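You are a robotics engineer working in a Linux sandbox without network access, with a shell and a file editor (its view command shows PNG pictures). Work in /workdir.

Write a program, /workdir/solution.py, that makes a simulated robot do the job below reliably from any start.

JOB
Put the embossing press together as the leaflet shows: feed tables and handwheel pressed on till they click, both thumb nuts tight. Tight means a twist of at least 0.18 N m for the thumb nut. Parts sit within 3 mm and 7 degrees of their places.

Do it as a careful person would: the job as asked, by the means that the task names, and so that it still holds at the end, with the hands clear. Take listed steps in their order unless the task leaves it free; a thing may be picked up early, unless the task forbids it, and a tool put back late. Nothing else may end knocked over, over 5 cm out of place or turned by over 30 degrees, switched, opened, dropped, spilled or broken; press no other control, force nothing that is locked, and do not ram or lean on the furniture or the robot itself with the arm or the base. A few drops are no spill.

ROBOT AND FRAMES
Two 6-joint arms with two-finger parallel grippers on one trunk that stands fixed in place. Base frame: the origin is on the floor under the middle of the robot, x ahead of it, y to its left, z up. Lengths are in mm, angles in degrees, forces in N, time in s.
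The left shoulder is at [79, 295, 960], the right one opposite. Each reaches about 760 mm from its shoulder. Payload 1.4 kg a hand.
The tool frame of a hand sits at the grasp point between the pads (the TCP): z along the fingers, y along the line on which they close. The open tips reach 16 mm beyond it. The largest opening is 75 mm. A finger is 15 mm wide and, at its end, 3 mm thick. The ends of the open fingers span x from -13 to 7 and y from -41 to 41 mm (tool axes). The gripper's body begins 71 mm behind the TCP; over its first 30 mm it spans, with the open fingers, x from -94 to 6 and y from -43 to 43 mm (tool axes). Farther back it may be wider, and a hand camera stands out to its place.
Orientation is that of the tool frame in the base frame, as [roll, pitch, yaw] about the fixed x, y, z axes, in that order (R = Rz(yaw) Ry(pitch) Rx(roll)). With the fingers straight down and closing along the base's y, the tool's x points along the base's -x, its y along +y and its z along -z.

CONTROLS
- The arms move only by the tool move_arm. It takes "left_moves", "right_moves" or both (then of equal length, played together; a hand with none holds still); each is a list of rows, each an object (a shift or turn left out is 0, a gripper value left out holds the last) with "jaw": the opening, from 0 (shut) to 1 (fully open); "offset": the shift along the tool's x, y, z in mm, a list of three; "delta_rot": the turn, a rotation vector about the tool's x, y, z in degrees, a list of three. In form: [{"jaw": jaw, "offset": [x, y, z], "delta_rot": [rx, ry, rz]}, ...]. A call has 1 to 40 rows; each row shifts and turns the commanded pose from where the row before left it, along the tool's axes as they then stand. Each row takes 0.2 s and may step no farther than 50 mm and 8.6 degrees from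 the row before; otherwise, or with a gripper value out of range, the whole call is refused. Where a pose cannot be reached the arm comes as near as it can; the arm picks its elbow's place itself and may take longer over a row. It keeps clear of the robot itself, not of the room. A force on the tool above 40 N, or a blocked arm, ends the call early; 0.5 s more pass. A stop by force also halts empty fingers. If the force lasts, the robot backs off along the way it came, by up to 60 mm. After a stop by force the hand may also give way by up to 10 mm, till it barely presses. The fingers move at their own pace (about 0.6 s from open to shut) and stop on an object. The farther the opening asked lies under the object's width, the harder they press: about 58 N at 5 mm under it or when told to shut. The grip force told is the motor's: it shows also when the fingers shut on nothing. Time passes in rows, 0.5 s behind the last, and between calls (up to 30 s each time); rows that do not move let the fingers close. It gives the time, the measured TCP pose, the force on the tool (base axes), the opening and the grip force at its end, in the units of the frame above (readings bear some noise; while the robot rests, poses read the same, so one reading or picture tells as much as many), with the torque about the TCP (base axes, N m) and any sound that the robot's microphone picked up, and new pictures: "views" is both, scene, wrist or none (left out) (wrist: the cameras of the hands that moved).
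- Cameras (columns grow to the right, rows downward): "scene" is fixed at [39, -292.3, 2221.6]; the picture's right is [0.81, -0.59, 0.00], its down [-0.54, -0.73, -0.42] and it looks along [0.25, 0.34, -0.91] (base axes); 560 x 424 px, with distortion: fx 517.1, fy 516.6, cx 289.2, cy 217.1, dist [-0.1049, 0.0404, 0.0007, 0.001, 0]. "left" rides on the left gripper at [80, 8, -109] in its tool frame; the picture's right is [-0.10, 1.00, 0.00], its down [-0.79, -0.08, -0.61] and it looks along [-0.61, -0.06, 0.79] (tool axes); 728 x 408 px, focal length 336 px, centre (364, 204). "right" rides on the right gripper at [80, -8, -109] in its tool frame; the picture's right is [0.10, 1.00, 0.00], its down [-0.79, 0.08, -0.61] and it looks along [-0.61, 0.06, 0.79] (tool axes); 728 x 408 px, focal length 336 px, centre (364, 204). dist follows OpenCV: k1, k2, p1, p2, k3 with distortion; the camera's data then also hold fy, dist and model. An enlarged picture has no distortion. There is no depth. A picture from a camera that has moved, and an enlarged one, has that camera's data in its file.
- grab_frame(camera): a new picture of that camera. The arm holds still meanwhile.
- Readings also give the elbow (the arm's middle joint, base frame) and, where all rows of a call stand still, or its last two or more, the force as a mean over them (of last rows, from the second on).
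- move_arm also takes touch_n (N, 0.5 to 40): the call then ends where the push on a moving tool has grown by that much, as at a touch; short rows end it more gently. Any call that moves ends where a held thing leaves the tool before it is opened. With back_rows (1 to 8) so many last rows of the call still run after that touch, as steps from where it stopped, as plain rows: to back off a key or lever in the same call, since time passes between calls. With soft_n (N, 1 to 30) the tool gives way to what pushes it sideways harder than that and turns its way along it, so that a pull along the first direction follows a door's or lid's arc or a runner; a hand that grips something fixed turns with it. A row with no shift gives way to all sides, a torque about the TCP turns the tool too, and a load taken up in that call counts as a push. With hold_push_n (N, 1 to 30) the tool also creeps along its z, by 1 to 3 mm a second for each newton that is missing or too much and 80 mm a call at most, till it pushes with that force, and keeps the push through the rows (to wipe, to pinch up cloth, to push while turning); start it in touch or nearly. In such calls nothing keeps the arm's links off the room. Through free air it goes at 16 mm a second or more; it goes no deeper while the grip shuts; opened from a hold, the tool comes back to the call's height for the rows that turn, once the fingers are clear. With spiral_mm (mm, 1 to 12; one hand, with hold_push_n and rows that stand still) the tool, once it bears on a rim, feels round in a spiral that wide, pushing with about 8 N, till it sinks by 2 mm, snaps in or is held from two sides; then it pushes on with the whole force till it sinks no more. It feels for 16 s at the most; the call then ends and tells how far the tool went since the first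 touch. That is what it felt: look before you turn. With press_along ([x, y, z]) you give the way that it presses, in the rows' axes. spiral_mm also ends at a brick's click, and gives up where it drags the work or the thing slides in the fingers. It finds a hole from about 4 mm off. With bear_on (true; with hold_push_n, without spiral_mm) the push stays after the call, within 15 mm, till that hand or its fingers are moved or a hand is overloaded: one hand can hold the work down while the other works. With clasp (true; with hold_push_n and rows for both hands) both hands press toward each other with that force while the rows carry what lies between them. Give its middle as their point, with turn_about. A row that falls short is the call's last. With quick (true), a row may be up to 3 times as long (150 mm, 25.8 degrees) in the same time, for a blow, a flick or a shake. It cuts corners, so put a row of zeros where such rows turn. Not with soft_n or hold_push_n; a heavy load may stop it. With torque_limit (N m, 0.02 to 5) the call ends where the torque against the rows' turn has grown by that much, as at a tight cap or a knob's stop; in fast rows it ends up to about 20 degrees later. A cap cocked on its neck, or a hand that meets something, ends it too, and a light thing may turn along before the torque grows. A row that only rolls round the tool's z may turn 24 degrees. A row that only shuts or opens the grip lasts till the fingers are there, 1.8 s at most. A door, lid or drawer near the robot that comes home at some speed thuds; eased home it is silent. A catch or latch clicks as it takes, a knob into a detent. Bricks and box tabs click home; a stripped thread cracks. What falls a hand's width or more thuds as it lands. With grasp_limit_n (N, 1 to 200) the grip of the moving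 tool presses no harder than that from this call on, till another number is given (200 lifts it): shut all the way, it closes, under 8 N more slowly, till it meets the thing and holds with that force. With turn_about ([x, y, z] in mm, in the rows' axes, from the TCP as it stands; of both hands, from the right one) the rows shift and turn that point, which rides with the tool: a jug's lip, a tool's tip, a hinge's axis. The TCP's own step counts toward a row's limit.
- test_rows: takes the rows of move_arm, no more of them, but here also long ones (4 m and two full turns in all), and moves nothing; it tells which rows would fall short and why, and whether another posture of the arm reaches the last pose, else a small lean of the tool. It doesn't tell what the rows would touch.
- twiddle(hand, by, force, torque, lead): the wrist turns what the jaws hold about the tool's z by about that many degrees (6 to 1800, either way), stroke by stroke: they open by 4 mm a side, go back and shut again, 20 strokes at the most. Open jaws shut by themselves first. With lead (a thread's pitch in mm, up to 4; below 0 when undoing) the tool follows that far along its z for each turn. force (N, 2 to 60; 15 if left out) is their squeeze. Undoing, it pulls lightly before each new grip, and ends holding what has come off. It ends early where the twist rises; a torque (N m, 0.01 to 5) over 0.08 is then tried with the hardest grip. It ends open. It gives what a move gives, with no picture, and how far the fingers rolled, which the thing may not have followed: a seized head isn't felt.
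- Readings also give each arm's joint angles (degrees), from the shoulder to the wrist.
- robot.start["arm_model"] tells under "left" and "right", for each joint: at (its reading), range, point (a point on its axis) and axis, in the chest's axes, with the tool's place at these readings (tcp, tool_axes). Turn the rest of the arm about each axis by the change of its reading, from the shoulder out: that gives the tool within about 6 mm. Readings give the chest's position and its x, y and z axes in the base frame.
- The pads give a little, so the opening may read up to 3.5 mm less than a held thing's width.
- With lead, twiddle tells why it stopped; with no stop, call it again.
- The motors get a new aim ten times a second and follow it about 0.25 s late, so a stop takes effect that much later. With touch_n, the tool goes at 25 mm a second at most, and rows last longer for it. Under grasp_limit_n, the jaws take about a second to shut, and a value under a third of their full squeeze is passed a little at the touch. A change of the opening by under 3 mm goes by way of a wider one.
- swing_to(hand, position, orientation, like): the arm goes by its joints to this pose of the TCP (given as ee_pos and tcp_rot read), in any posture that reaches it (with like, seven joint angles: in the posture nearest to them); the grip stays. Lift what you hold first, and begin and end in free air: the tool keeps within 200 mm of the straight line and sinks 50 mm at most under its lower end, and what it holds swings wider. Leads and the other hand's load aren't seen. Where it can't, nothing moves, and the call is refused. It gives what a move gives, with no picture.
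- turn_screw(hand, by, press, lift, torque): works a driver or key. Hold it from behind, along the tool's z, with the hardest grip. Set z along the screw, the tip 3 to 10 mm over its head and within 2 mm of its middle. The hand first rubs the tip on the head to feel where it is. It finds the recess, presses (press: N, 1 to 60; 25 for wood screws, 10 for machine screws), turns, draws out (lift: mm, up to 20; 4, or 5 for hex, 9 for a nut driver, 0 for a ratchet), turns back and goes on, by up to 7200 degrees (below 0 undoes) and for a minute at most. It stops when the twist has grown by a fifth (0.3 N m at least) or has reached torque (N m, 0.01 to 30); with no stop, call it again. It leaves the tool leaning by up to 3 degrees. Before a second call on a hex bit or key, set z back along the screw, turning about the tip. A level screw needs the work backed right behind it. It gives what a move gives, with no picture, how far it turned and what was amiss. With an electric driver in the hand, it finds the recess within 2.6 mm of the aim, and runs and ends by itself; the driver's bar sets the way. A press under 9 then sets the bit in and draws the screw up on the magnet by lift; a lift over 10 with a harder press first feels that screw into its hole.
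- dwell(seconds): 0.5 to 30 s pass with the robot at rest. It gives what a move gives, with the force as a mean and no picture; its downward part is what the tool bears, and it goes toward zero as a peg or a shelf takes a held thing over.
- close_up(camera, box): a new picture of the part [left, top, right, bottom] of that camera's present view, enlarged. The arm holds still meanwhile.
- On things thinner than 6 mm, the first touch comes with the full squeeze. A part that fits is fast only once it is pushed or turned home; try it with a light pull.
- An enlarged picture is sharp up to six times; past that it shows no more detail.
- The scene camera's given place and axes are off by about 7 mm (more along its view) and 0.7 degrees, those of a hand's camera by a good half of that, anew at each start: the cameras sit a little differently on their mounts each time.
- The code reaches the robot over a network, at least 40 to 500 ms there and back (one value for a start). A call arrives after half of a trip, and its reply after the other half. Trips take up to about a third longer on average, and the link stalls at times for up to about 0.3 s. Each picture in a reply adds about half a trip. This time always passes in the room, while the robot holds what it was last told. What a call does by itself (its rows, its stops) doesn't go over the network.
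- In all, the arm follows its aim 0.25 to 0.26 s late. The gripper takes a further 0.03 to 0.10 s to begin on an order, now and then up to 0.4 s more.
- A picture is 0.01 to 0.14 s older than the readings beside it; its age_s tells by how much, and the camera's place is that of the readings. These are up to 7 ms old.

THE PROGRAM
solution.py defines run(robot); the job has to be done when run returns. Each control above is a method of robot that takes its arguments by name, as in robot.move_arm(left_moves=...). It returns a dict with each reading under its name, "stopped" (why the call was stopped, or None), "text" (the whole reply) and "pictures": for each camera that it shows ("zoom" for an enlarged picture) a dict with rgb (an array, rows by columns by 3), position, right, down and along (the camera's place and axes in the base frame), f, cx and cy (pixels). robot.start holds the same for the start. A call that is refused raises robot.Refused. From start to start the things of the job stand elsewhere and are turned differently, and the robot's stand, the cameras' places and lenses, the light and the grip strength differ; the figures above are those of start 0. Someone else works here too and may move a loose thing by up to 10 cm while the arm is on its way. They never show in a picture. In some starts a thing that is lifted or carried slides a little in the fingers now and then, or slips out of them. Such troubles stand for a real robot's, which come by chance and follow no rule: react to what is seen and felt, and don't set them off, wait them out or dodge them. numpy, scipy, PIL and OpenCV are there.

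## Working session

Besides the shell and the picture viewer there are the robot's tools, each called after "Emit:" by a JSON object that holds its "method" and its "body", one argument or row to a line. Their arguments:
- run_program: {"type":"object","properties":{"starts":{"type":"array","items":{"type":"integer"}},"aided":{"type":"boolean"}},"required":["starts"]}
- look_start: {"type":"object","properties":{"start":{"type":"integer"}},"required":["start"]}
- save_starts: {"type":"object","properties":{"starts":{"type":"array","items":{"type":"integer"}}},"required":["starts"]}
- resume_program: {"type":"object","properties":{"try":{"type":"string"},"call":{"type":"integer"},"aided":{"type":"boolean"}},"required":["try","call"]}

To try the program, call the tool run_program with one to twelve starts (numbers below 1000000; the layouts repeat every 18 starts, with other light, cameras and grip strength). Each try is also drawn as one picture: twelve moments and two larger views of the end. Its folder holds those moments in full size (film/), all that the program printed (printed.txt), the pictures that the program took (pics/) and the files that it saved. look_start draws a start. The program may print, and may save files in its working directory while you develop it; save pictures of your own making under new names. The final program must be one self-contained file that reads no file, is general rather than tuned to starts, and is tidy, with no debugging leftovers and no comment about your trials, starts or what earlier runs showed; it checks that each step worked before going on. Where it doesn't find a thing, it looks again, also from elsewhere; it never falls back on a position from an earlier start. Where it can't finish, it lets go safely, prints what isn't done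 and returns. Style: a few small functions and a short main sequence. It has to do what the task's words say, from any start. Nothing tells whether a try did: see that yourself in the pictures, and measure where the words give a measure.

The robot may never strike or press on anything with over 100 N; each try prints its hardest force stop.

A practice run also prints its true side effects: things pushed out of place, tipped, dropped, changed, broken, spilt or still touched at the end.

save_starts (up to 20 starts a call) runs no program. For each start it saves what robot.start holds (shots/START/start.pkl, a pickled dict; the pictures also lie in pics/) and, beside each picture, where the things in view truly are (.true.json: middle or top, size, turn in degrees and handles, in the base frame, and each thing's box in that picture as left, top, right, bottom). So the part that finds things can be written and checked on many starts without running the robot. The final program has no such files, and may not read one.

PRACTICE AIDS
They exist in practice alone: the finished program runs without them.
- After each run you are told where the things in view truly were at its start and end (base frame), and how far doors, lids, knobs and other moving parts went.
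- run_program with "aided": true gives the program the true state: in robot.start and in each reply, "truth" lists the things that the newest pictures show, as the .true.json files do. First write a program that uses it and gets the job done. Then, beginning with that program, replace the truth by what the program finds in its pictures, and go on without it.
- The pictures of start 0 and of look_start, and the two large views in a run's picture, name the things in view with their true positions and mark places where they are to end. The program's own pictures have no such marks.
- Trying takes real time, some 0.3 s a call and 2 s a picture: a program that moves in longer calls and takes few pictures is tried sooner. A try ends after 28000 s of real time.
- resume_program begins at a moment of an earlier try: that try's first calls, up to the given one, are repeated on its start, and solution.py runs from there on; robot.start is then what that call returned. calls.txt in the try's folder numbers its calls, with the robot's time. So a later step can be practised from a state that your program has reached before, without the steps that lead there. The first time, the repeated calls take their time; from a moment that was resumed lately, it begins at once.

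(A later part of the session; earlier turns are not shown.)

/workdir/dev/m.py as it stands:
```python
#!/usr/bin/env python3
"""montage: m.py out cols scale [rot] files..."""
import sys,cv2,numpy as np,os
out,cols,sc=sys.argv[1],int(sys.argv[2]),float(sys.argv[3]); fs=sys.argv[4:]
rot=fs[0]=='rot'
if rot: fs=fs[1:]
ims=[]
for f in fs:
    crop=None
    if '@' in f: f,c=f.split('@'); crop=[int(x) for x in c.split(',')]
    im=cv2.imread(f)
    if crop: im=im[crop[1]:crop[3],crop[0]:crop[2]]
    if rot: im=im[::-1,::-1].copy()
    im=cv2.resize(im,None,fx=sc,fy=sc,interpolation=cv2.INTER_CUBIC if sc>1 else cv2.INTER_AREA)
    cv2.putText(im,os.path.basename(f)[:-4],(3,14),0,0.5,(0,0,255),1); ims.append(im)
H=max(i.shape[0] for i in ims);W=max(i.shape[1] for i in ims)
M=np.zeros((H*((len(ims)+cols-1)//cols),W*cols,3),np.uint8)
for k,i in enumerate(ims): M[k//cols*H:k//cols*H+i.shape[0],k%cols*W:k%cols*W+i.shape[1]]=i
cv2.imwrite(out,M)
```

```bash
cd /workdir; cat dev/dbg.py dev/e4.py dev/sum.sh dev/b9.py dev/ed.py dev/t6.py; ls runs/018_start1 | head -30; grep -n "block" runs/018_start1/log.txt | head -60
```

```text
import pickle, time, os, traceback
np.set_printoptions(precision=1, suppress=True, linewidth=190)
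LOG = open("log.txt", "w")
START = int(os.getcwd().split("start")[-1]) if "start" in os.getcwd() else 0
NOW, TRUTH, COUNT, CALLS, SC = [0.0], {}, [0], [0], []
NAMES = {'press frame': 'frame', 'steel roller': 'steel', 'brass roller': 'brass', 'bearing block': 'block', 'bridge bar': 'bridge', 'feed table': 'table', 'thumb nut': 'nut', 'handwheel': 'wheel', 'grey kit board': 'board'}
def log(*a): print(f"{NOW[0]:6.0f} #{CALLS[0]}", *[round(float(x), 2) if isinstance(x, (float, np.floating)) else x for x in a], file=LOG, flush=True)
def six(g): return np.r_[g[:3], np.degrees(g[3:])]
def ypr(T): return np.r_[T[:3, 3], np.degrees(np.arctan2(T[1, 0], T[0, 0])), np.degrees(np.arccos(np.clip(T[2, 2], -1, 1)))]
def true(kind, T):
    c = apply(T, SHAPES[kind].corners); c = (c.min(0) + c.max(0)) / 2
    L = TRUTH.get(kind)
    if not L: return ""
    t = min(L, key=lambda t: np.linalg.norm(c - t["centre"]))
    return f"true{t['centre']} y{t['yaw']} t{t['tilt']} err{c - t['centre']}"
def rel(kind, T, F):
    """measured minus true, of a part relative to the frame, in the frame's axes"""
    if not TRUTH.get(kind) or not TRUTH.get("frame"): return ""
    mid = lambda k, T: (apply(T, SHAPES[k].corners).min(0) + apply(T, SHAPES[k].corners).max(0)) / 2
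    c, f = mid(kind, T), mid("frame", F); tf = TRUTH["frame"][0]
    t = min(TRUTH[kind], key=lambda t: np.linalg.norm(c - f - np.array(t["centre"]) + tf["centre"]))
    yaw = np.degrees(np.arctan2(F[1, 0], F[0, 0])); yaw += (tf["yaw"] - yaw + 90) % 180 - 90
    return f"relerr{(c - f) @ F[:3, :3] - (np.array(t['centre']) - tf['centre']) @ turn('z', yaw)[:3, :3]}"
def draw(view, items, tag, **extra):
    im = view.rgb[:, :, ::-1].copy()
    for i, (shape, T) in enumerate(items):
        for u in view.edges(shape, T, [x for j, x in enumerate(items) if j != i])[1]:
            cv2.circle(im, (int(round(u[0] * 8)), int(round(u[1] * 8))), 4, [(0, 0, 255), (0, 255, 0), (0, 255, 255)][i % 3], -1, cv2.LINE_AA, 3)
    COUNT[0] += 1
    name = f"o{COUNT[0]:03d}_{tag}"
    cv2.imwrite(name + ".jpg", im[::-1, ::-1], [1, 90])
    sc = SC[0]
    pickle.dump(dict(png=cv2.imencode(".png", view.rgb)[1], f=view.f, cx=view.centre[0] + .5, cy=view.centre[1] + .5, eye=view.eye, tool=view.screens[0][1], width=view.width,
                     items=[T for _, T in items], board=sc.board.T, frame=sc.frame.T, loose=[(p.kind, p.T, p.grip) for p in sc.loose], seated=[(p.kind, p.seat) for p in sc.seated],
                     truth=dict(TRUTH), **extra), open(name + ".pkl", "wb"))
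    return name
class Proxy:
    def __init__(self, robot): self.r, self.start, self.Refused = robot, robot.start, robot.Refused; self.take(robot.start)
    def take(self, reply):
        NOW[0] = reply.get("t", NOW[0]); new = {}
        for t in reply.get("truth") or []:
            if t["name"] in NAMES: new.setdefault(NAMES[t["name"]], []).append(t)
        TRUTH.update(new)
        for line in reply["text"].splitlines():
            if line.startswith("heard") or "out of reach" in line: log("   !!", line[:150])
        if reply.get("stopped"): log("   !! stopped", reply["stopped"])
        return reply
    def __getattr__(self, name):
        def call(**k):
            CALLS[0] += 1
            try: return self.take(getattr(self.r, name)(**k))
            except self.Refused as e: log("   !! refused", name, e); raise
        return call
def wrap(owner, name):
    def deco(f):
        old = owner[name] if isinstance(owner, dict) else getattr(owner, name)
        new = lambda *a, **k: f(old, *a, **k)
        owner.__setitem__(name, new) if isinstance(owner, dict) else setattr(owner, name, new)
    return deco
G = globals(); LAST = [None]
def kind_of(shape): return next((k for k, s in SHAPES.items() if s is shape), "frame")
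@wrap(Scene, "__init__")
def _(old, self, robot): SC.append(self); old(self, Proxy(robot))
@wrap(Hand, "look")
def _(old, self, points=None, *a):
    v = LAST[0] = old(self, points, *a); v.width = self.width
    if points is None: log("look", self.side, draw(v, SC[0].things(), "wide"), self.q)
    return v
@wrap(G, "spot_board")
def _(old, view):
    f = old(view); log("board", f.score, f.count, ypr(f.T), true("board", f.T)); return f
@wrap(G, "recognise")
def _(old, view, name, shape, place, board, known):
    t = time.process_time(); f = old(view, name, shape, place, board, known)
    log("recognise", name, place, "->", f.score, f.count, ypr(f.T), true(name, f.T), draw(view, [(shape, f.T)], "r_" + name, place=place, score=f.score), f"{time.process_time() - t:.1f}s"); return f
@wrap(G, "belief")
def _(old, *a):
    r = old(*a)
    if r > 0.25: log("   plausible", r)
    return r
@wrap(Scene, "look_closer")
def _(old, self, kind, place): log("CLOSER", kind, place); old(self, kind, place)
@wrap(G, "locate")
def _(old, view, shape, T, reach, screens=(), *a):
    t = time.process_time(); f = old(view, shape, T, reach, screens, *a); k = kind_of(shape)
    log("locate", k, reach, f.score, f.count, "moved", six(gap(f.T, T)), true(k, f.T), draw(view, [(shape, f.T), *(screens if k == "frame" else [])], "l_" + k, start=T, reach=reach), f"{time.process_time() - t:.1f}s"); return f
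@wrap(G, "lettering")
def _(old, *a):
    r = old(*a); log("   lettering", r); return r
@wrap(Scene, "learn")
def _(old, self, hand, *a):
    old(self, hand, *a); log("   learn", hand.side, hand.bias, "board", ypr(self.board.T), "frame", self.frame.T is not None and ypr(self.frame.T))
@wrap(Scene, "search")
def _(old, self, *a):
    old(self, *a)
    for p in self.loose: log("   have", p.kind, ypr(p.T))
    log("   frame", ypr(self.frame.T), "rests", [T[:2, 3] for _, T in self.rests], "missing", [k for k in KIT if self.missing(k)])
def show(m): return f"{m.part.kind} {m.hand.side} cost {m.cost:.1f} w{m.grasp.width} tilt{m.grasp.tilt} skew{m.grasp.skew} from {ypr(m.start)} to {ypr(m.goal)} {'SEAT' if m.seat is not None else 'STAGE'}"
@wrap(G, "pick")
def _(old, scene, move):
    log("PICK", show(move)); r = old(scene, move); h = move.hand
    log("   held width", h.width, "grip", six(gap(h.held.grip, inv(move.grasp.T))), "q", h.q); return r
@wrap(G, "plan_carry")
def _(old, scene):
    t = time.process_time(); r = old(scene); log("plan_carry", ypr(scene.frame.T), r[0] and show(r[0]), f"{time.process_time() - t:.1f}s"); return r
@wrap(G, "recover")
def _(old, scene, trouble):
    log("TROUBLE", trouble, "|", " < ".join(f.name for f in traceback.extract_tb(trouble.__traceback__)[::-1] if f.name not in ("<lambda>", "_"))); old(scene, trouble)
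@wrap(Fitting, "gauge")
def _(old, self, *a):
    g = self.part.grip
    try: old(self, *a)
    finally:
        T = self.hand.pose @ self.part.grip; F = self.scene.frame.T
        log("  gauge", self.part.kind, "grip moved", six(gap(self.part.grip, g)), "in seat axes", six(gap(inv(F) @ T, self.seat)), rel(self.part.kind, T, F), "w", self.hand.width)
@wrap(Fitting, "height")
def _(old, self, *a):
    r = old(self, *a); log("    height", r); return r
@wrap(Fitting, "sight")
def _(old, self, *a):
    f = old(self, *a); F = self.scene.frame.T
    log("  sight", self.part.kind, f.score, f.count, "merit", merit(LAST[0], self.part.shape, f, [(self.scene.press, F)]), "in seat axes", six(gap(inv(F) @ f.T, self.seat)), rel(self.part.kind, f.T, F), draw(LAST[0], [(self.part.shape, f.T)], "s_" + self.part.kind)); return f
@wrap(Scene, "seat")
def _(old, self, part, seat): old(self, part, seat); log("SEATED", part.kind)
@wrap(Hand, "land")
def _(old, self, T, *a, **k):
    try: old(self, T, *a, **k)
    finally: log("    land", self.side, six(gap(T, self.pose)))
@wrap(Hand, "follow")
def _(old, self, aims=(), opening=None, rest=0, **k):
    r = old(self, aims, opening, rest, **k)
    if VERBOSE[0]: log("      f", len(aims), opening, "tq", np.round(self.torque, 2).tolist(), "z", self.pose[2, 3], "roll", self.q[5], "lag", six(gap(self.aim, self.read)), "w", self.width)
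    return r
VERBOSE = [False]

@wrap(Hand, "glide")
def _(old, self, goals, step=3, swing=3, push=(0, 0, 0), **k):
    r = old(self, goals, step, swing, push, **k)
    if self.held is SC[0].frame:
        log("      carry miss", six(gap(goals[-1], self.pose)), "lag", six(gap(self.aim, self.read)), "w", self.width)
    return r
@wrap(G, "fit_nut")
def _(old, job):
    VERBOSE[0] = True
    try: old(job)
    finally: VERBOSE[0] = False
STEPS[5] = ("nut", "thumb nuts", fit_nut, STEPS[5][3])
@wrap(G, "run")
def _(old, robot):
    import builtins
    G["print"] = lambda *a, **k: None if a[0] == "Trouble:" else builtins.print(*a, **k)
    try: old(robot)
    except Exception: log(traceback.format_exc()); print("crash")
#!/bin/bash
# one line per start: events
for d in $(ls -d /workdir/runs/$1_start* | sort -V); do
python3 - $d <<'P'
import sys,re
out=[];t=0
for l in open(sys.argv[1]+'/log.txt'):
    m=re.match(r'\s*(\d+) #(\d+) (.*)',l)
    if not m:
        if 'Error' in l: out.append('CRASH '+l.strip()[:100])
        continue
    t,c,x=m.groups()
    if x.startswith('SEATED'): out.append(x[7:9].upper())
    elif x.startswith('PICK'):
        if 'STAGE' in x: out.append('>'+x[5:7])
    elif x.startswith('TROUBLE'): out.append(f'[#{c} '+re.sub(r'the |stopped in row \d+ \(\w+ hand\): |; .*','',x[8:].split(' | ')[0])[:48]+']')
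    elif x.startswith('CLOSER'): out.append('?'+x[7:9])
    elif 'heard' in x and re.search('thud|crack|pop',x): out.append('!'+re.search('thud|crack|pop',x).group(0)+'#'+c)
print(sys.argv[1].split('start')[1],f'{t}s',' '.join(out))
P
done
from t6 import *
ims=[]
for a in sys.argv[1:]:
    r,n=a.split(':'); f=glob.glob(f'/workdir/runs/{r}/o{n}_r*.pkl')[0]; v,d=view_of(f); kind=f.split('_')[-1][:-4]; sh=SHAPES[kind]
    K=known(d)+[(SHAPES['trunk'],LEVEL)]; F=recognise(v,kind,sh,d['place'],d['board'],K)
    ims.append(dots(v,[(sh,F.T)],f"{a} s{F.score:.2f} m{merit(v,sh,F,K):.2f} g{floor_gap(sh,F.T,d['board']):.0f}"))
sheet(ims,4,0.5)
import glob
def sub(a,b,n=1):
    hits=[f for f in sorted(glob.glob('/workdir/src/*.py')) if a in open(f).read()]
    assert len(hits)==1 and open(hits[0]).read().count(a)==n,(a[:80],hits)
    s=open(hits[0]).read(); open(hits[0],'w').write(s.replace(a,b))
def cut(a,z,b):
    """replace from a up to (not including) z"""
    hits=[f for f in sorted(glob.glob('/workdir/src/*.py')) if a in open(f).read()]
    assert len(hits)==1,(a,hits); s=open(hits[0]).read(); assert s.count(a)==1,a
    i=s.index(a); j=s.index(z,i+1) if z else len(s); open(hits[0],'w').write(s[:i]+b+s[j:])
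"""offline: saved views"""
import sys,pickle,glob,time,re; sys.path.insert(0,'/workdir/dev')
from lib import *
np.set_printoptions(precision=2,suppress=True,linewidth=190)
def view_of(f):
    d=pickle.load(open(f,'rb')); d['rgb']=cv2.imdecode(d['png'],1)
    return View(d,d['eye'],[(gripper_shape(round(d['width'])),d['tool'])]),d
def known(d):
    K=[(SHAPES['frame'],d['frame'])] if d['frame'] is not None else []
    return K+[(SHAPES[k],T) for k,T,g in d['loose'] if g is None]+[(SHAPES[k],d['frame']@s) for k,s in d['seated']]
def err(d,kind,T):
    c=apply(T,SHAPES[kind].corners); c=(c.min(0)+c.max(0))/2
    return min([c-t['centre'] for t in d['truth'].get(kind,[])] or [np.full(3,99.)],key=np.linalg.norm)
def dots(v,items,tag=''):
    im=v.rgb[:,:,::-1].copy()
    for i,(shape,T) in enumerate(items):
        for u in v.edges(shape,T)[1]: cv2.circle(im,(int(u[0]*8),int(u[1]*8)),5,[(0,0,255),(0,255,0),(0,255,255)][i%3],-1,cv2.LINE_AA,3)
    im=im[::-1,::-1].copy(); cv2.putText(im,tag,(3,22),0,0.8,(0,0,255),2); return im
def sheet(ims,cols,sc,out='/workdir/dev/a.png'):
    ims=[cv2.resize(i,(int(728*sc),int(408*sc)),interpolation=cv2.INTER_AREA) for i in ims]; ims+=[ims[0]*0]*(-len(ims)%cols)
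    cv2.imwrite(out,np.vstack([np.hstack(ims[i:i+cols]) for i in range(0,len(ims),cols)]))
calls.txt
film
film.png
log.txt
o001_wide.jpg
o001_wide.pkl
o002_wide.jpg
o002_wide.pkl
o003_r_frame.jpg
o003_r_frame.pkl
o004_l_frame.jpg
o004_l_frame.pkl
o005_l_frame.jpg
o005_l_frame.pkl
o006_wide.jpg
o006_wide.pkl
o007_l_frame.jpg
o007_l_frame.pkl
o008_l_frame.jpg
o008_l_frame.pkl
o009_wide.jpg
o009_wide.pkl
o010_r_bridge.jpg
o010_r_bridge.pkl
o011_r_bridge.jpg
o011_r_bridge.pkl
o012_r_wheel.jpg
o012_r_wheel.pkl
o013_r_brass.jpg
o013_r_brass.pkl
46:    52 #45 recognise block [280.4 205.2 775. ] -> 0.36 246 [290.7 195.2 771.9 -59.2  93.6] true[306.0, 199.0, 775.0] y133.0 t0 err[-15.3  -3.8  -3.1] o025_r_block 0.8s
48:    52 #46 recognise block [275.6 115.1 775. ] -> 0.48 223 [277.8 113.3 771.9  -1.3  32.4] true[306.0, 199.0, 775.0] y133.0 t0 err[-28.2 -85.7  -3.1] o026_r_block 0.7s
49:    52 #47 recognise block [253.6 256.4 775. ] -> 0.47 224 [262.1 251.8 771.2  25.4  80.8] true[306.0, 199.0, 775.0] y133.0 t0 err[-43.9  52.8  -3.8] o027_r_block 0.7s
50:    52 #48 recognise block [302.4  78.5 775. ] -> 0.25 258 [ 310.8   72.3  782.  -176.8   44.5] true[306.0, 199.0, 775.0] y133.0 t0 err[   4.8 -126.7    7. ] o028_r_block 0.7s
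51:    52 #49 recognise block [265.8 151.6 775. ] -> 0.31 178 [272.1 144.9 780.9  10.1  45. ] true[306.0, 199.0, 775.0] y133.0 t0 err[-33.9 -54.1   5.9] o029_r_block 0.7s
52:    52 #50 recognise block [412.   49.3 775. ] -> 0.52 259 [406.9  53.3 788.9 175.9  35.2] true[306.0, 199.0, 775.0] y133.0 t0 err[ 100.9 -145.7   13.9] o030_r_block 0.7s
53:    52 #51 recognise block [273.1  -4.3 775. ] -> 0.23 246 [274.3  -5.5 775.4 -40.1  93.3] true[306.0, 199.0, 775.0] y133.0 t0 err[ -31.7 -204.5    0.4] o031_r_block 0.7s
54:    52 #52 recognise block [270.7 -60.4 775. ] -> 0.28 254 [272.7 -68.  775.2  49.2  85. ] true[398.0, -296.0, 769.0] y-171.0 t0 err[-125.3  228.     6.2] o032_r_block 0.7s
82:    87 #76 recognise block [ 431.4 -197.1  775. ] -> 0.54 245 [ 419.  -198.5  786.   179.9   38.3] true[398.0, -296.0, 769.0] y-171.0 t0 err[21.  97.5 17. ] o052_r_block 0.7s
84:    87 #77 recognise block [ 377.8 -297.   775. ] -> 0.72 258 [ 381.6 -304.9  766.7    9.3    2.6] true[398.0, -296.0, 769.0] y-171.0 t0 err[-16.4  -8.9  -2.3] o053_r_block 0.7s
86:    87 #78 recognise block [ 431.4 -106.9  775. ] -> 0.35 249 [ 426.8 -101.1  775.1   26.5   30. ] true[398.0, -296.0, 769.0] y-171.0 t0 err[ 28.8 194.9   6.1] o054_r_block 0.8s
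88:    87 #79 recognise block [275.4 100.2 775. ] -> 0.25 199 [277.2  97.  768.2  90.   78.5] true[306.0, 199.0, 775.0] y133.0 t0 err[ -28.8 -102.    -6.8] o055_r_block 0.7s
90:    87 #80 recognise block [ 348.5 -199.5  775. ] -> 0.4 276 [ 355.8 -204.6  788.4   87.8   84.9] true[398.0, -296.0, 769.0] y-171.0 t0 err[-42.2  91.4  19.4] o056_r_block 0.7s
91:    87 #81 recognise block [ 428.9 -136.2  775. ] -> 0.47 271 [ 418.5 -125.6  787.3  179.3   38.1] true[398.0, -296.0, 769.0] y-171.0 t0 err[ 20.5 170.4  18.3] o057_r_block 0.7s
93:    87 #82 recognise block [ 428.9 -167.9  775. ] -> 0.49 250 [ 420.3 -170.4  776.9  178.6   36. ] true[398.0, -296.0, 769.0] y-171.0 t0 err[ 22.3 125.6   7.9] o058_r_block 0.7s
94:    87 #83 recognise block [273.   -2.1 775. ] -> 0.31 242 [276.3   4.3 782.   79.6  41.2] true[306.0, 199.0, 775.0] y133.0 t0 err[ -29.7 -194.7    7. ] o059_r_block 0.8s
102:   128 #93 CLOSER block [ 424.8 -198.9  777.4]
104:   140 #99 recognise block [ 424.8 -198.9  777.4] -> 0.54 252 [ 422.8 -209.5  775.9  179.4   28.3] true[398.0, -296.0, 769.0] y-171.0 t0 err[24.8 86.5  6.9] o065_r_block 0.8s
106:   140 #99 CLOSER block [ 426.  -101.4  776.3]
108:   144 #103 recognise block [ 426.  -101.4  776.3] -> 0.54 222 [425.6 -98.1 775.9 179.3  28.4] true[398.0, -296.0, 769.0] y-171.0 t0 err[ 27.6 197.9   6.9] o067_r_block 0.8s
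132:   174 #128 recognise block [ 516.6 -182.8  775. ] -> 0.5 278 [ 519.7 -176.3  768.2 -176.8   33.2] true[398.0, -296.0, 769.0] y-171.0 t0 err[121.7 119.7  -0.8] o082_r_block 0.8s
133:   174 #129 recognise block [ 217.5 -153.6  775. ] -> 0.18 254 [ 221.3 -150.9  769.5   89.3   89.5] true[398.0, -296.0, 769.0] y-171.0 t0 err[-176.7  145.1    0.5] o083_r_block 0.8s
134:   174 #130 recognise block [ 433.9 -112.3  775. ] -> 0.29 272 [435.  -99.8 778.1 -46.2  31.7] true[398.0, -296.0, 769.0] y-171.0 t0 err[ 37.  196.2   9.1] o084_r_block 0.8s
135:   174 #131 recognise block [ 511.8 -112.3  775. ] -> 0.27 254 [ 527.2 -110.4  770.7 -123.    32.6] true[398.0, -296.0, 769.0] y-171.0 t0 err[129.2 185.6   1.7] o085_r_block 0.8s
136:   174 #132 recognise block [ 431.5 -190.1  775. ] -> 0.28 250 [ 425.6 -177.2  774.6  168.1   27.2] true[398.0, -296.0, 769.0] y-171.0 t0 err[ 27.6 118.8   5.6] o086_r_block 0.8s
137:   174 #133 recognise block [ 433.9 -141.4  775. ] -> 0.4 266 [ 426.6 -148.8  776.2  179.3   23.9] true[398.0, -296.0, 769.0] y-171.0 t0 err[ 28.6 147.2   7.2] o087_r_block 0.8s
139:   174 #134 recognise block [550.7 -83.1 775. ] -> 0.5 211 [543.9 -82.1 761.  -98.7  34.3] true[398.0, -296.0, 769.0] y-171.0 t0 err[145.9 213.9  -8. ] o088_r_block 0.7s
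140:   174 #135 recognise block [ 511.8 -153.6  775. ] -> 0.48 275 [ 526.  -156.8  756.1 -176.7   34.2] true[398.0, -296.0, 769.0] y-171.0 t0 err[128.  139.2 -12.9] o089_r_block 0.8s
162:   235 #166 recognise block [297.7 206.8 775. ] -> 0.64 260 [298.5 195.3 770.2 131.7   1.5] true[306.0, 199.0, 775.0] y133.0 t0 err[-7.5 -3.7 -4.8] o104_r_block 0.9s
164:   235 #167 recognise block [224.7 257.9 775. ] -> 0.18 210 [227.3 261.2 766.9 -90.1  43.1] true[306.0, 199.0, 775.0] y133.0 t0 err[-78.7  62.2  -8.1] o105_r_block 0.9s
165:   235 #168 recognise block [589.6 296.8 775. ] -> 0.31 215 [590.3 288.6 766.9 171.   40.4] true[306.0, 199.0, 775.0] y133.0 t0 err[284.3  89.6  -8.1] o106_r_block 0.9s
166:   235 #169 recognise block [592.1 340.6 775. ] -> 0.29 283 [596.6 342.7 769.   86.4  85.8] true[306.0, 199.0, 775.0] y133.0 t0 err[290.6 143.7  -6. ] o107_r_block 0.9s
168:   235 #170 recognise block [232.  199.5 775. ] -> 0.32 259 [229.9 198.8 777.6  -1.5  32.1] true[306.0, 199.0, 775.0] y133.0 t0 err[-76.1  -0.2   2.6] o108_r_block 0.9s
169:   235 #171 recognise block [212.5 231.1 775. ] -> 0.22 244 [ 206.7  221.   775.4 -125.7   91.6] true[306.0, 199.0, 775.0] y133.0 t0 err[-99.3  22.    0.4] o109_r_block 0.9s
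170:   235 #172 recognise block [154.1 131.3 775. ] -> 0.49 103 [153.3 134.4 764.8 -31.2  31.3] true[306.0, 199.0, 775.0] y133.0 t0 err[-152.7  -64.6  -10.2] o110_r_block 0.7s
171:   235 #173 recognise block [273.3 167.8 775. ] -> 0.34 270 [279.3 177.8 766.5  -1.1   2.5] true[306.0, 199.0, 775.0] y133.0 t0 err[-26.7 -21.2  -8.5] o111_r_block 0.9s
172:   235 #173 CLOSER block [298.5 197.8 775.2]
174:   252 #177 recognise block [298.5 197.8 775.2] -> 0.64 261 [297.8 195.4 771.5 131.5   1.1] true[306.0, 199.0, 775.0] y133.0 t0 err[-8.2 -3.6 -3.5] o113_r_block 0.9s
191:   316 #206    have block [ 380.2 -303.9  769.3    9.3    2.6]
194:   316 #206    have block [296.  195.6 775.1 131.5   1.1]
270:   531 #321 PICK block left cost 1.9 w21 tilt0 skew0 from [296.  195.6 775.1 -48.5   1.1] to [440.1  85.  815.  -75.2   0.8] SEAT
272:   543 #327 locate block 18 0.64 257 moved [-0.3 -1.7 -1.2 -0.5  1.1 -0.3] true[306.0, 199.0, 775.0] y133.0 t0 err[-10.3  -5.1  -1.1] o144_l_block 0.3s
273:   543 #327 recognise block [295.7 193.9 773.9] -> 0.64 272 [296.1 194.3 772.9 131.5   2.1] true[306.0, 199.0, 775.0] y133.0 t0 err[-9.9 -4.7 -2.1] o145_r_block 0.8s
278:   559 #335   gauge block grip moved [-0.3  0.1  1.3 -0.1 -0.6  0.6] in seat axes [-1.8 -1.5 52.8 -1.1  0.7 -0.4] relerr[-0.1 -1.1 -3.6] w 20.3
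281:   565 #339   gauge block grip moved [-0.1 -0.   0.1 -0.1  0.5 -0. ] in seat axes [-0.2  0.9 42.4  0.6 -0.3  0. ] relerr[-0.2 -1.3 -4. ] w 20.3
285:   575 #345   sight block 0.68 150 merit 0.49 in seat axes [ 0.4 -0.5 -0.3  0.1  1.   1. ] relerr[-0.1 -0.5 -3.7] o149_s_block
286:   575 #345 SEATED block
287:   575 #345 PICK block right cost 3.5 w21 tilt-10 skew0 from [ 380.2 -303.9  769.3 -170.7    2.6] to [464.1  -8.9 813.4 -75.3   0.7] SEAT
289:   591 #353 locate block 18 0.75 267 moved [-6.9 -4.1 -2.4 -1.2  1.5 -0.7] true[398.0, -296.0, 769.0] y-171.0 t0 err[-24.8 -12.   -2. ] o150_l_block 0.3s
290:   591 #353 recognise block [ 373.2 -308.   767. ] -> 0.76 266 [ 373.  -307.7  767.4    7.7    0.9] true[398.0, -296.0, 769.0] y-171.0 t0 err[-25.  -11.7  -1.6] o151_r_block 0.8s
295:   608 #361   gauge block grip moved [-0.2  0.1  0.6 -0.1 -0.8 -0.4] in seat axes [-3.2  6.8 51.   0.3 -0.8  0.4] relerr[-0.2 -0.4 -2.2] w 20.5
298:   615 #365   gauge block grip moved [-0.2  0.   0.3 -0.1  0.3 -0.2] in seat axes [-2.4  2.9 41.1 -0.3  0.   0.4] relerr[ 0.  -0.7 -3.4] w 20.4
307:   643 #380    have block [308.  147.9 775.  -15.2   0. ]
311:   643 #380 PICK block right cost 2.8 w21 tilt-10 skew0 from [308.  147.9 775.  164.8   0. ] to [468.1  -7.2 813.4 104.9   0.8] SEAT
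313:   653 #385 locate block 18 0.71 265 moved [2.1 1.1 2.6 0.5 0.3 0.5] true[319.0, 147.0, 775.0] y-15.0 t0 err[-8.9  2.1  2.6] o155_l_block 0.3s
314:   653 #385 recognise block [310.1 149.1 777.6] -> 0.71 265 [310.1 149.1 777.5 165.2   0.5] true[319.0, 147.0, 775.0] y-15.0 t0 err[-8.9  2.1  2.5] o156_r_block 0.9s
319:   669 #393   gauge block grip moved [ 1.1  0.1  1.6 -0.  -0.7 -0.5] in seat axes [-2.8  2.6 53.8 -0.8 -0.1  0.6] relerr[ 0.4 -0.6 -2.5] w 20.6
322:   675 #397   gauge block grip moved [-0.1 -0.   0.2  0.   0.4  0.1] in seat axes [-1.7  3.5 40.8  0.8  0.1 -0.3] relerr[ 0.2 -0.3 -2.4] w 20.6
325:   682 #401   gauge block grip moved [ 0.   0.  -0.1 -0.1 -0.4  0. ] in seat axes [-0.6  2.3 42.9 -0.3  0.1 -0.1] relerr[-0.3 -0.1 -2.3] w 20.6
340:   717 #420    have block [ 343.  -132.8  775.   104.8    0. ]
```

```bash
cd /workdir; sed -n '255,345p' runs/018_start1/log.txt | cut -c1-260; tail -40 runs/018_start1/log.txt | cut -c1-220
```

```text
   494 #302 locate steel 18 0.6 244 moved [ 0.3 -3.3 -0.1 -0.  -0.4  0.1] true[401.0, 232.0, 780.0] y180.0 t90 err[-10.7  -6.6  -0.2] o138_l_steel 0.2s
   496 #303     land left [ 0.5 -0.6  0.5 -0.1 -0.2  0.1]
   498 #304    held width 27.5 grip [ 0.2  0.  -1.   0.   0.   0. ] q [ -8.8  26.5 117.   34.7 -10.  -93.3]
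   513 #309     land left [-0.7  0.3  1.4  0.1  0.   0. ]
   513 #310 locate frame 18 0.67 504 moved [ 0.6 -0.1  0.1  0.  -0.3  0.1] true[463.0, 47.0, 814.0] y106.0 t0 err[ -9.4 -10.6   4.7] o139_l_frame 0.4s
   513 #310   gauge steel grip moved [ 0.6  0.2  0.1 -0.1 -0.1 -0.3] in seat axes [ 0.3 -0.6 66.3  0.3  0.2  0.2] relerr[ 0.5 -1.  -0.5] w 27.5
   520 #313     land left [ 0.5 -0.5  0.4 -0.1 -0.1 -0.2]
   520 #314 locate frame 5 0.69 455 moved [-0.   0.1 -0.6  0.1  0.1  0.1] true[463.0, 47.0, 814.0] y106.0 t0 err[ -9.4 -10.5   4.1] o140_l_frame 0.2s
   520 #314   gauge steel grip moved [ 0.  -0.   0.  -0.   0.1  0. ] in seat axes [-2.   0.3 61.7 -0.   6.   0.1] relerr[ 0.  -0.7 -0.1] w 27.5
   525 #317 locate frame 5 0.63 608 moved [-0.5 -0.1  0.3 -0.1 -0.1 -0.1] true[463.0, 47.0, 814.0] y106.0 t0 err[ -9.9 -10.6   4.4] o141_l_frame 0.2s
   525 #317   gauge steel grip moved [ 0.1 -0.1 -0.5 -0.2  0.   0.1] in seat axes [ 1.1  0.2 24.4 -0.2 -0.4  0.1] relerr[ 0.3  0.2 -0.3] w 27.5
   525 #317     height 24.43
   531 #321 locate frame 5 0.67 1097 moved [ 0.3  0.2  0.  -0.1  0.1 -0. ] true[463.0, 47.0, 814.0] y106.0 t0 err[ -9.6 -10.4   4.5] o142_l_frame 0.2s
   531 #321   sight steel 0.81 151 merit 0.66 in seat axes [ 2.   0.   2.1  0.1 -0.7  0. ] relerr[ 1.  -1.2  0.3] o143_s_steel
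   531 #321 SEATED steel
   531 #321 PICK block left cost 1.9 w21 tilt0 skew0 from [296.  195.6 775.1 -48.5   1.1] to [440.1  85.  815.  -75.2   0.8] SEAT
   543 #326     land left [-0.5 -0.1 -0.2 -0.2 -0.4  0.2]
   543 #327 locate block 18 0.64 257 moved [-0.3 -1.7 -1.2 -0.5  1.1 -0.3] true[306.0, 199.0, 775.0] y133.0 t0 err[-10.3  -5.1  -1.1] o144_l_block 0.3s
   543 #327 recognise block [295.7 193.9 773.9] -> 0.64 272 [296.1 194.3 772.9 131.5   2.1] true[306.0, 199.0, 775.0] y133.0 t0 err[-9.9 -4.7 -2.1] o145_r_block 0.8s
   547 #328     land left [-0.2  1.   0.8 -0.1  0.2 -0.4]
   548 #329    held width 20.3 grip [-0.8  0.  -1.   0.   0.   0. ] q [-15.2  19.3 131.7  26.8   0.8 -52.7]
   559 #334     land left [-0.7 -0.   1.9 -0.  -0.  -0.1]
   559 #335 locate frame 18 0.7 1104 moved [-2.1  2.7 -1.7  0.7  0.7 -0.1] true[463.0, 47.0, 814.0] y106.0 t0 err[-11.6  -7.7   2.9] o146_l_frame 0.5s
   559 #335   gauge block grip moved [-0.3  0.1  1.3 -0.1 -0.6  0.6] in seat axes [-1.8 -1.5 52.8 -1.1  0.7 -0.4] relerr[-0.1 -1.1 -3.6] w 20.3
   565 #338     land left [ 0.8  0.4  1.4 -0.1 -0.  -0. ]
   565 #339 locate frame 5 0.67 1103 moved [ 0.3 -0.2  0.7 -0.1 -0.1 -0. ] true[463.0, 47.0, 814.0] y106.0 t0 err[-11.3  -7.9   3.5] o147_l_frame 0.3s
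   565 #339   gauge block grip moved [-0.1 -0.   0.1 -0.1  0.5 -0. ] in seat axes [-0.2  0.9 42.4  0.6 -0.3  0. ] relerr[-0.2 -1.3 -4. ] w 20.3
   568 #340     height 33.52
   570 #341     height 8.78
   575 #345 locate frame 5 0.68 1294 moved [-0.2  0.8 -0.2  0.1  0.1 -0.1] true[463.0, 47.0, 814.0] y106.0 t0 err[-11.5  -7.1   3.3] o148_l_frame 0.3s
   575 #345   sight block 0.68 150 merit 0.49 in seat axes [ 0.4 -0.5 -0.3  0.1  1.   1. ] relerr[-0.1 -0.5 -3.7] o149_s_block
   575 #345 SEATED block
   575 #345 PICK block right cost 3.5 w21 tilt-10 skew0 from [ 380.2 -303.9  769.3 -170.7    2.6] to [464.1  -8.9 813.4 -75.3   0.7] SEAT
   591 #352     land right [ 0.5 -0.4  0.9  0.3 -0.3  0. ]
   591 #353 locate block 18 0.75 267 moved [-6.9 -4.1 -2.4 -1.2  1.5 -0.7] true[398.0, -296.0, 769.0] y-171.0 t0 err[-24.8 -12.   -2. ] o150_l_block 0.3s
   591 #353 recognise block [ 373.2 -308.   767. ] -> 0.76 266 [ 373.  -307.7  767.4    7.7    0.9] true[398.0, -296.0, 769.0] y-171.0 t0 err[-25.  -11.7  -1.6] o151_r_block 0.8s
   595 #354     land right [0.4 1.  1.2 0.  0.1 0.2]
   596 #355    held width 20.5 grip [ 2.   0.  -1.6  0.   0.   0. ] q [ -2.4  24.  123.4  23.6  10.1  75.8]
   608 #360     land right [ 0.2  0.6  2.8  0.2 -0.4 -0.1]
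   608 #361 locate frame 18 0.68 1156 moved [ 7.1  3.2  0.  -0.7 -0.8  0.1] true[463.0, 47.0, 814.0] y106.0 t0 err[-4.5 -3.9  3.2] o152_l_frame 0.6s
   608 #361   gauge block grip moved [-0.2  0.1  0.6 -0.1 -0.8 -0.4] in seat axes [-3.2  6.8 51.   0.3 -0.8  0.4] relerr[-0.2 -0.4 -2.2] w 20.5
   615 #364     land right [-1.2  0.4  6.6  0.5 -0.3 -0.2]
   615 #365 locate frame 5 0.67 1049 moved [ 2.1  1.9 -3.9 -0.5  0.9  0. ] true[463.0, 47.0, 814.0] y106.0 t0 err[-2.3 -2.  -0.4] o153_l_frame 0.3s
   615 #365   gauge block grip moved [-0.2  0.   0.3 -0.1  0.3 -0.2] in seat axes [-2.4  2.9 41.1 -0.3  0.   0.4] relerr[ 0.  -0.7 -3.4] w 20.4
   618 #366    !! stopped stopped in row 5 (right hand): the force on the tool passed its limit at 40 N (the readings are from after the stop); the commanded pose is now the measured one
   618 #366     land right [-3.2 -2.3  1.6 -0.8  2.1  0.7]
   618 #366 TROUBLE the right arm stopped: stopped in row 5 (right hand): the force on the tool passed its limit at 40 N (the readings are from after the stop); the commanded pose is now the measured one | follow < glide < land < hover < peck < fit_loosely < i
   629 #372     land right [ 0.3  0.5  6.1  0.6 -0.1 -0.1]
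   643 #380 locate frame 25 0.71 1259 moved [-4.9 -3.7  3.3  0.8 -0.8  0.2] true[463.0, 47.0, 814.0] y106.0 t0 err[-7.2 -5.7  2.7] o154_l_frame 0.6s
   643 #380    have brass [455.1 234.7 780.3  88.8   2.4]
   643 #380    have nut [311.4  57.8 775.9  -5.9   0.8]
   643 #380    have nut [ 238.8 -181.6  770.    -6.1    1.6]
   643 #380    have block [308.  147.9 775.  -15.2   0. ]
   643 #380    have wheel [ 372.4 -204.9  789.5   89.     3. ]
   643 #380    have bridge [ 455.  -156.6  778.6   89.2    1.5]
   643 #380    frame [455.8  41.3 768.7 104.9   0.8] rests [array([ 533.2, -325.7]), array([ 577. , -328.1]), array([455.1, 234.7]), array([390. , 236.7]), array([ 372.4, -204.9]), array([ 455. , -156.6])] missing []
   643 #380 PICK block right cost 2.8 w21 tilt-10 skew0 from [308.  147.9 775.  164.8   0. ] to [468.1  -7.2 813.4 104.9   0.8] SEAT
   653 #384     land right [-0.8  1.4  0.8  0.1  0.1  0. ]
   653 #385 locate block 18 0.71 265 moved [2.1 1.1 2.6 0.5 0.3 0.5] true[319.0, 147.0, 775.0] y-15.0 t0 err[-8.9  2.1  2.6] o155_l_block 0.3s
   653 #385 recognise block [310.1 149.1 777.6] -> 0.71 265 [310.1 149.1 777.5 165.2   0.5] true[319.0, 147.0, 775.0] y-15.0 t0 err[-8.9  2.1  2.5] o156_r_block 0.9s
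   657 #386     land right [ 0.6  0.4  0.5  0.  -0.  -0.1]
   658 #387    held width 20.6 grip [-1.1  0.  -0.9  0.   0.   0. ] q [ 62.7  66.1  43.9  54.3  -3.  -15.5]
   669 #392     land right [-1.9  0.8 -1.2  0.1  0.1  0.1]
   669 #393 locate frame 18 0.68 1124 moved [ 3.1  1.9  0.3 -0.3 -0.  -0.1] true[463.0, 47.0, 814.0] y106.0 t0 err[-4.2 -3.8  3. ] o157_l_frame 0.5s
   669 #393   gauge block grip moved [ 1.1  0.1  1.6 -0.  -0.7 -0.5] in seat axes [-2.8  2.6 53.8 -0.8 -0.1  0.6] relerr[ 0.4 -0.6 -2.5] w 20.6
   675 #396     land right [ 0.7  0.6  2.2  0.1 -0.2  0.2]
   675 #397 locate frame 5 0.65 1060 moved [ 2.4  2.1  1.3  0.1 -0.1  0. ] true[463.0, 47.0, 814.0] y106.0 t0 err[-1.8 -1.8  4.3] o158_l_frame 0.2s
   675 #397   gauge block grip moved [-0.1 -0.   0.2  0.   0.4  0.1] in seat axes [-1.7  3.5 40.8  0.8  0.1 -0.3] relerr[ 0.2 -0.3 -2.4] w 20.6
   682 #400     land right [ 0.7  0.6  0.5  0.3 -0.1  0. ]
   682 #401 locate frame 5 0.66 1061 moved [ 1.1  0.3  1.  -0.2  0.   0. ] true[463.0, 47.0, 814.0] y106.0 t0 err[-0.7 -1.4  5.3] o159_l_frame 0.2s
   682 #401   gauge block grip moved [ 0.   0.  -0.1 -0.1 -0.4  0. ] in seat axes [-0.6  2.3 42.9 -0.3  0.1 -0.1] relerr[-0.3 -0.1 -2.3] w 20.6
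   684 #402    !! stopped stopped in row 5 (right hand): the force on the tool passed its limit at 40 N (the readings are from after the stop); the commanded pose is now the measured one
   684 #402     land right [-8.4 -6.9 -0.5 -1.8  2.6  0.2]
   684 #402 TROUBLE the right arm stopped: stopped in row 5 (right hand): the force on the tool passed its limit at 40 N (the readings are from after the stop); the commanded pose is now the measured one | follow < glide < land < hover < peck < fit_loosely < i
   686 #403    !! stopped stopped in row 4 (right hand): the force on the tool passed its limit at 40 N (the readings are from after the stop); the commanded pose is now the measured one
   686 #403 TROUBLE the right arm stopped: stopped in row 4 (right hand): the force on the tool passed its limit at 40 N (the readings are from after the stop); the commanded pose is now the measured one | follow < glide < free_hands < recover < persist
   688 #404    !! stopped stopped in row 4 (right hand): the force on the tool passed its limit at 40 N (the readings are from after the stop); the commanded pose is now the measured one
   688 #404 TROUBLE the right arm stopped: stopped in row 4 (right hand): the force on the tool passed its limit at 40 N (the readings are from after the stop); the commanded pose is now the measured one | follow < glide < free_hands < recover < persist
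   691 #406    !! stopped stopped in row 2 (right hand): the force on the tool passed its limit at 40 N (the readings are from after the stop); the commanded pose is now the measured one
   691 #406 TROUBLE the right arm stopped: stopped in row 2 (right hand): the force on the tool passed its limit at 40 N (the readings are from after the stop); the commanded pose is now the measured one | follow < glide < rise < travel < descend < put_down < 
   703 #412     land right [ 0.8  0.5  0.8  0.1 -0.  -0. ]
   717 #420 locate frame 25 0.73 1364 moved [-8.6 -0.8 -3.6  0.6  0.3  0.4] true[463.0, 47.0, 814.0] y106.0 t0 err[-9.3 -2.3  1.6] o160_l_frame 0.5s
   717 #420    have brass [455.1 234.7 780.3  88.8   2.4]
   717 #420    have nut [311.4  57.8 775.9  -5.9   0.8]
   717 #420    have nut [ 238.8 -181.6  770.    -6.1    1.6]
   717 #420    have block [ 343.  -132.8  775.   104.8    0. ]
   717 #420    have wheel [ 372.4 -204.9  789.5   89.     3. ]
   717 #420    have bridge [ 455.  -156.6  778.6   89.2    1.5]
   717 #420    frame [453.8  44.8 767.7 105.2   0.7] rests [array([ 533.2, -325.7]), array([ 577. , -328.1]), array([455.1, 234.7]), array([390. , 236.7]), array([ 372.4, -204.9]), array([ 455. , -156.6])] missing []
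   717 #420 PICK block right cost 2.8 w21 tilt-10 skew0 from [ 343.  -132.8  775.   104.8    0. ] to [466.5  -3.8 812.2 105.2   0.7] SEAT
   726 #424     land right [ 1.2 -0.8  0.6 -0.1 -0.5  0.1]

Traceback (most recent call last):
  File "solution.py", line 1751, in _
    try: old(robot)
         ~~~^^^^^^^
  File "solution.py", line 1595, in run
    free_hands(scene)
    ~~~~~~~~~~^^^^^^^
  File "solution.py", line 1533, in free_hands
    put_down(hand, goals[k])
    ~~~~~~~~^^^^^^^^^^^^^^^^
  File "solution.py", line 1190, in put_down
    hand.descend(moved(tool, UP * 8))
    ~~~~~~~~~~~~^^^^^^^^^^^^^^^^^^^^^
  File "solution.py", line 745, in descend
    self.travel(column[0], opening)
    ~~~~~~~~~~~^^^^^^^^^^^^^^^^^^^^
  File "solution.py", line 730, in travel
    self.rise()
    ~~~~~~~~~^^
  File "solution.py", line 726, in rise
    self.glide(self.column(self.pose), 17, 8)
    ~~~~~~~~~~^^^^^^^^^^^^^^^^^^^^^^^^^^^^^^^
  File "solution.py", line 1656, in <lambda>
    new = lambda *a, **k: f(old, *a, **k)
                          ~^^^^^^^^^^^^^^
  File "solution.py", line 1737, in _
    r = old(self, goals, step, swing, push, **k)
  File "solution.py", line 708, in glide
    return self.follow(aims, **options)
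           ~~~~~~~~~~~^^^^^^^^^^^^^^^^^
  File "solution.py", line 1656, in <lambda>
    new = lambda *a, **k: f(old, *a, **k)
                          ~^^^^^^^^^^^^^^
  File "solution.py", line 1730, in _
    r = old(self, aims, opening, rest, **k)
  File "solution.py", line 684, in follow
    raise Trouble(f"the {self.side} arm stopped: {reply['stopped']}")
<run_path>.Trouble: the right arm stopped: stopped in row 2 (right hand): the force on the tool passed its limit at 40 N (the readings are from after the stop); the commanded pose is now the measured one
```

```bash
cd /workdir/runs/018_start1; python3 ../../dev/m.py ../../dev/a.png 2 1 o152_l_frame.jpg o153_l_frame.jpg o158_l_frame.jpg o159_l_frame.jpg; sed -n '360,368p' calls.txt | cut -c1-400; ls film pics | head -40
```

```text
360 608.2 s move_arm
361 608.5 s close_up
362 611.2 s move_arm
363 613.0 s move_arm
364 614.7 s move_arm
365 615.0 s close_up
366 617.5 s move_arm
367 619.1 s move_arm
368 620.5 s move_arm
film:
00_0s.png
01_36s.png
02_68s.png
03_91s.png
04_128s.png
05_193s.png
06_273s.png
07_386s.png
08_529s.png
09_619s.png
10_724s.png
11_839s.png

pics:
000_left.json
000_left.png
000_right.json
000_right.png
000_scene.json
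000_scene.png
006_left.json
006_left.png
007_left.json
007_left.png
008_zoom.json
008_zoom.png
012_zoom.json
012_zoom.png
016_zoom.json
016_zoom.png
023_right.json
023_right.png
027_zoom.json
027_zoom.png
031_zoom.json
031_zoom.png
038_left.json
038_left.png
039_zoom.json
```

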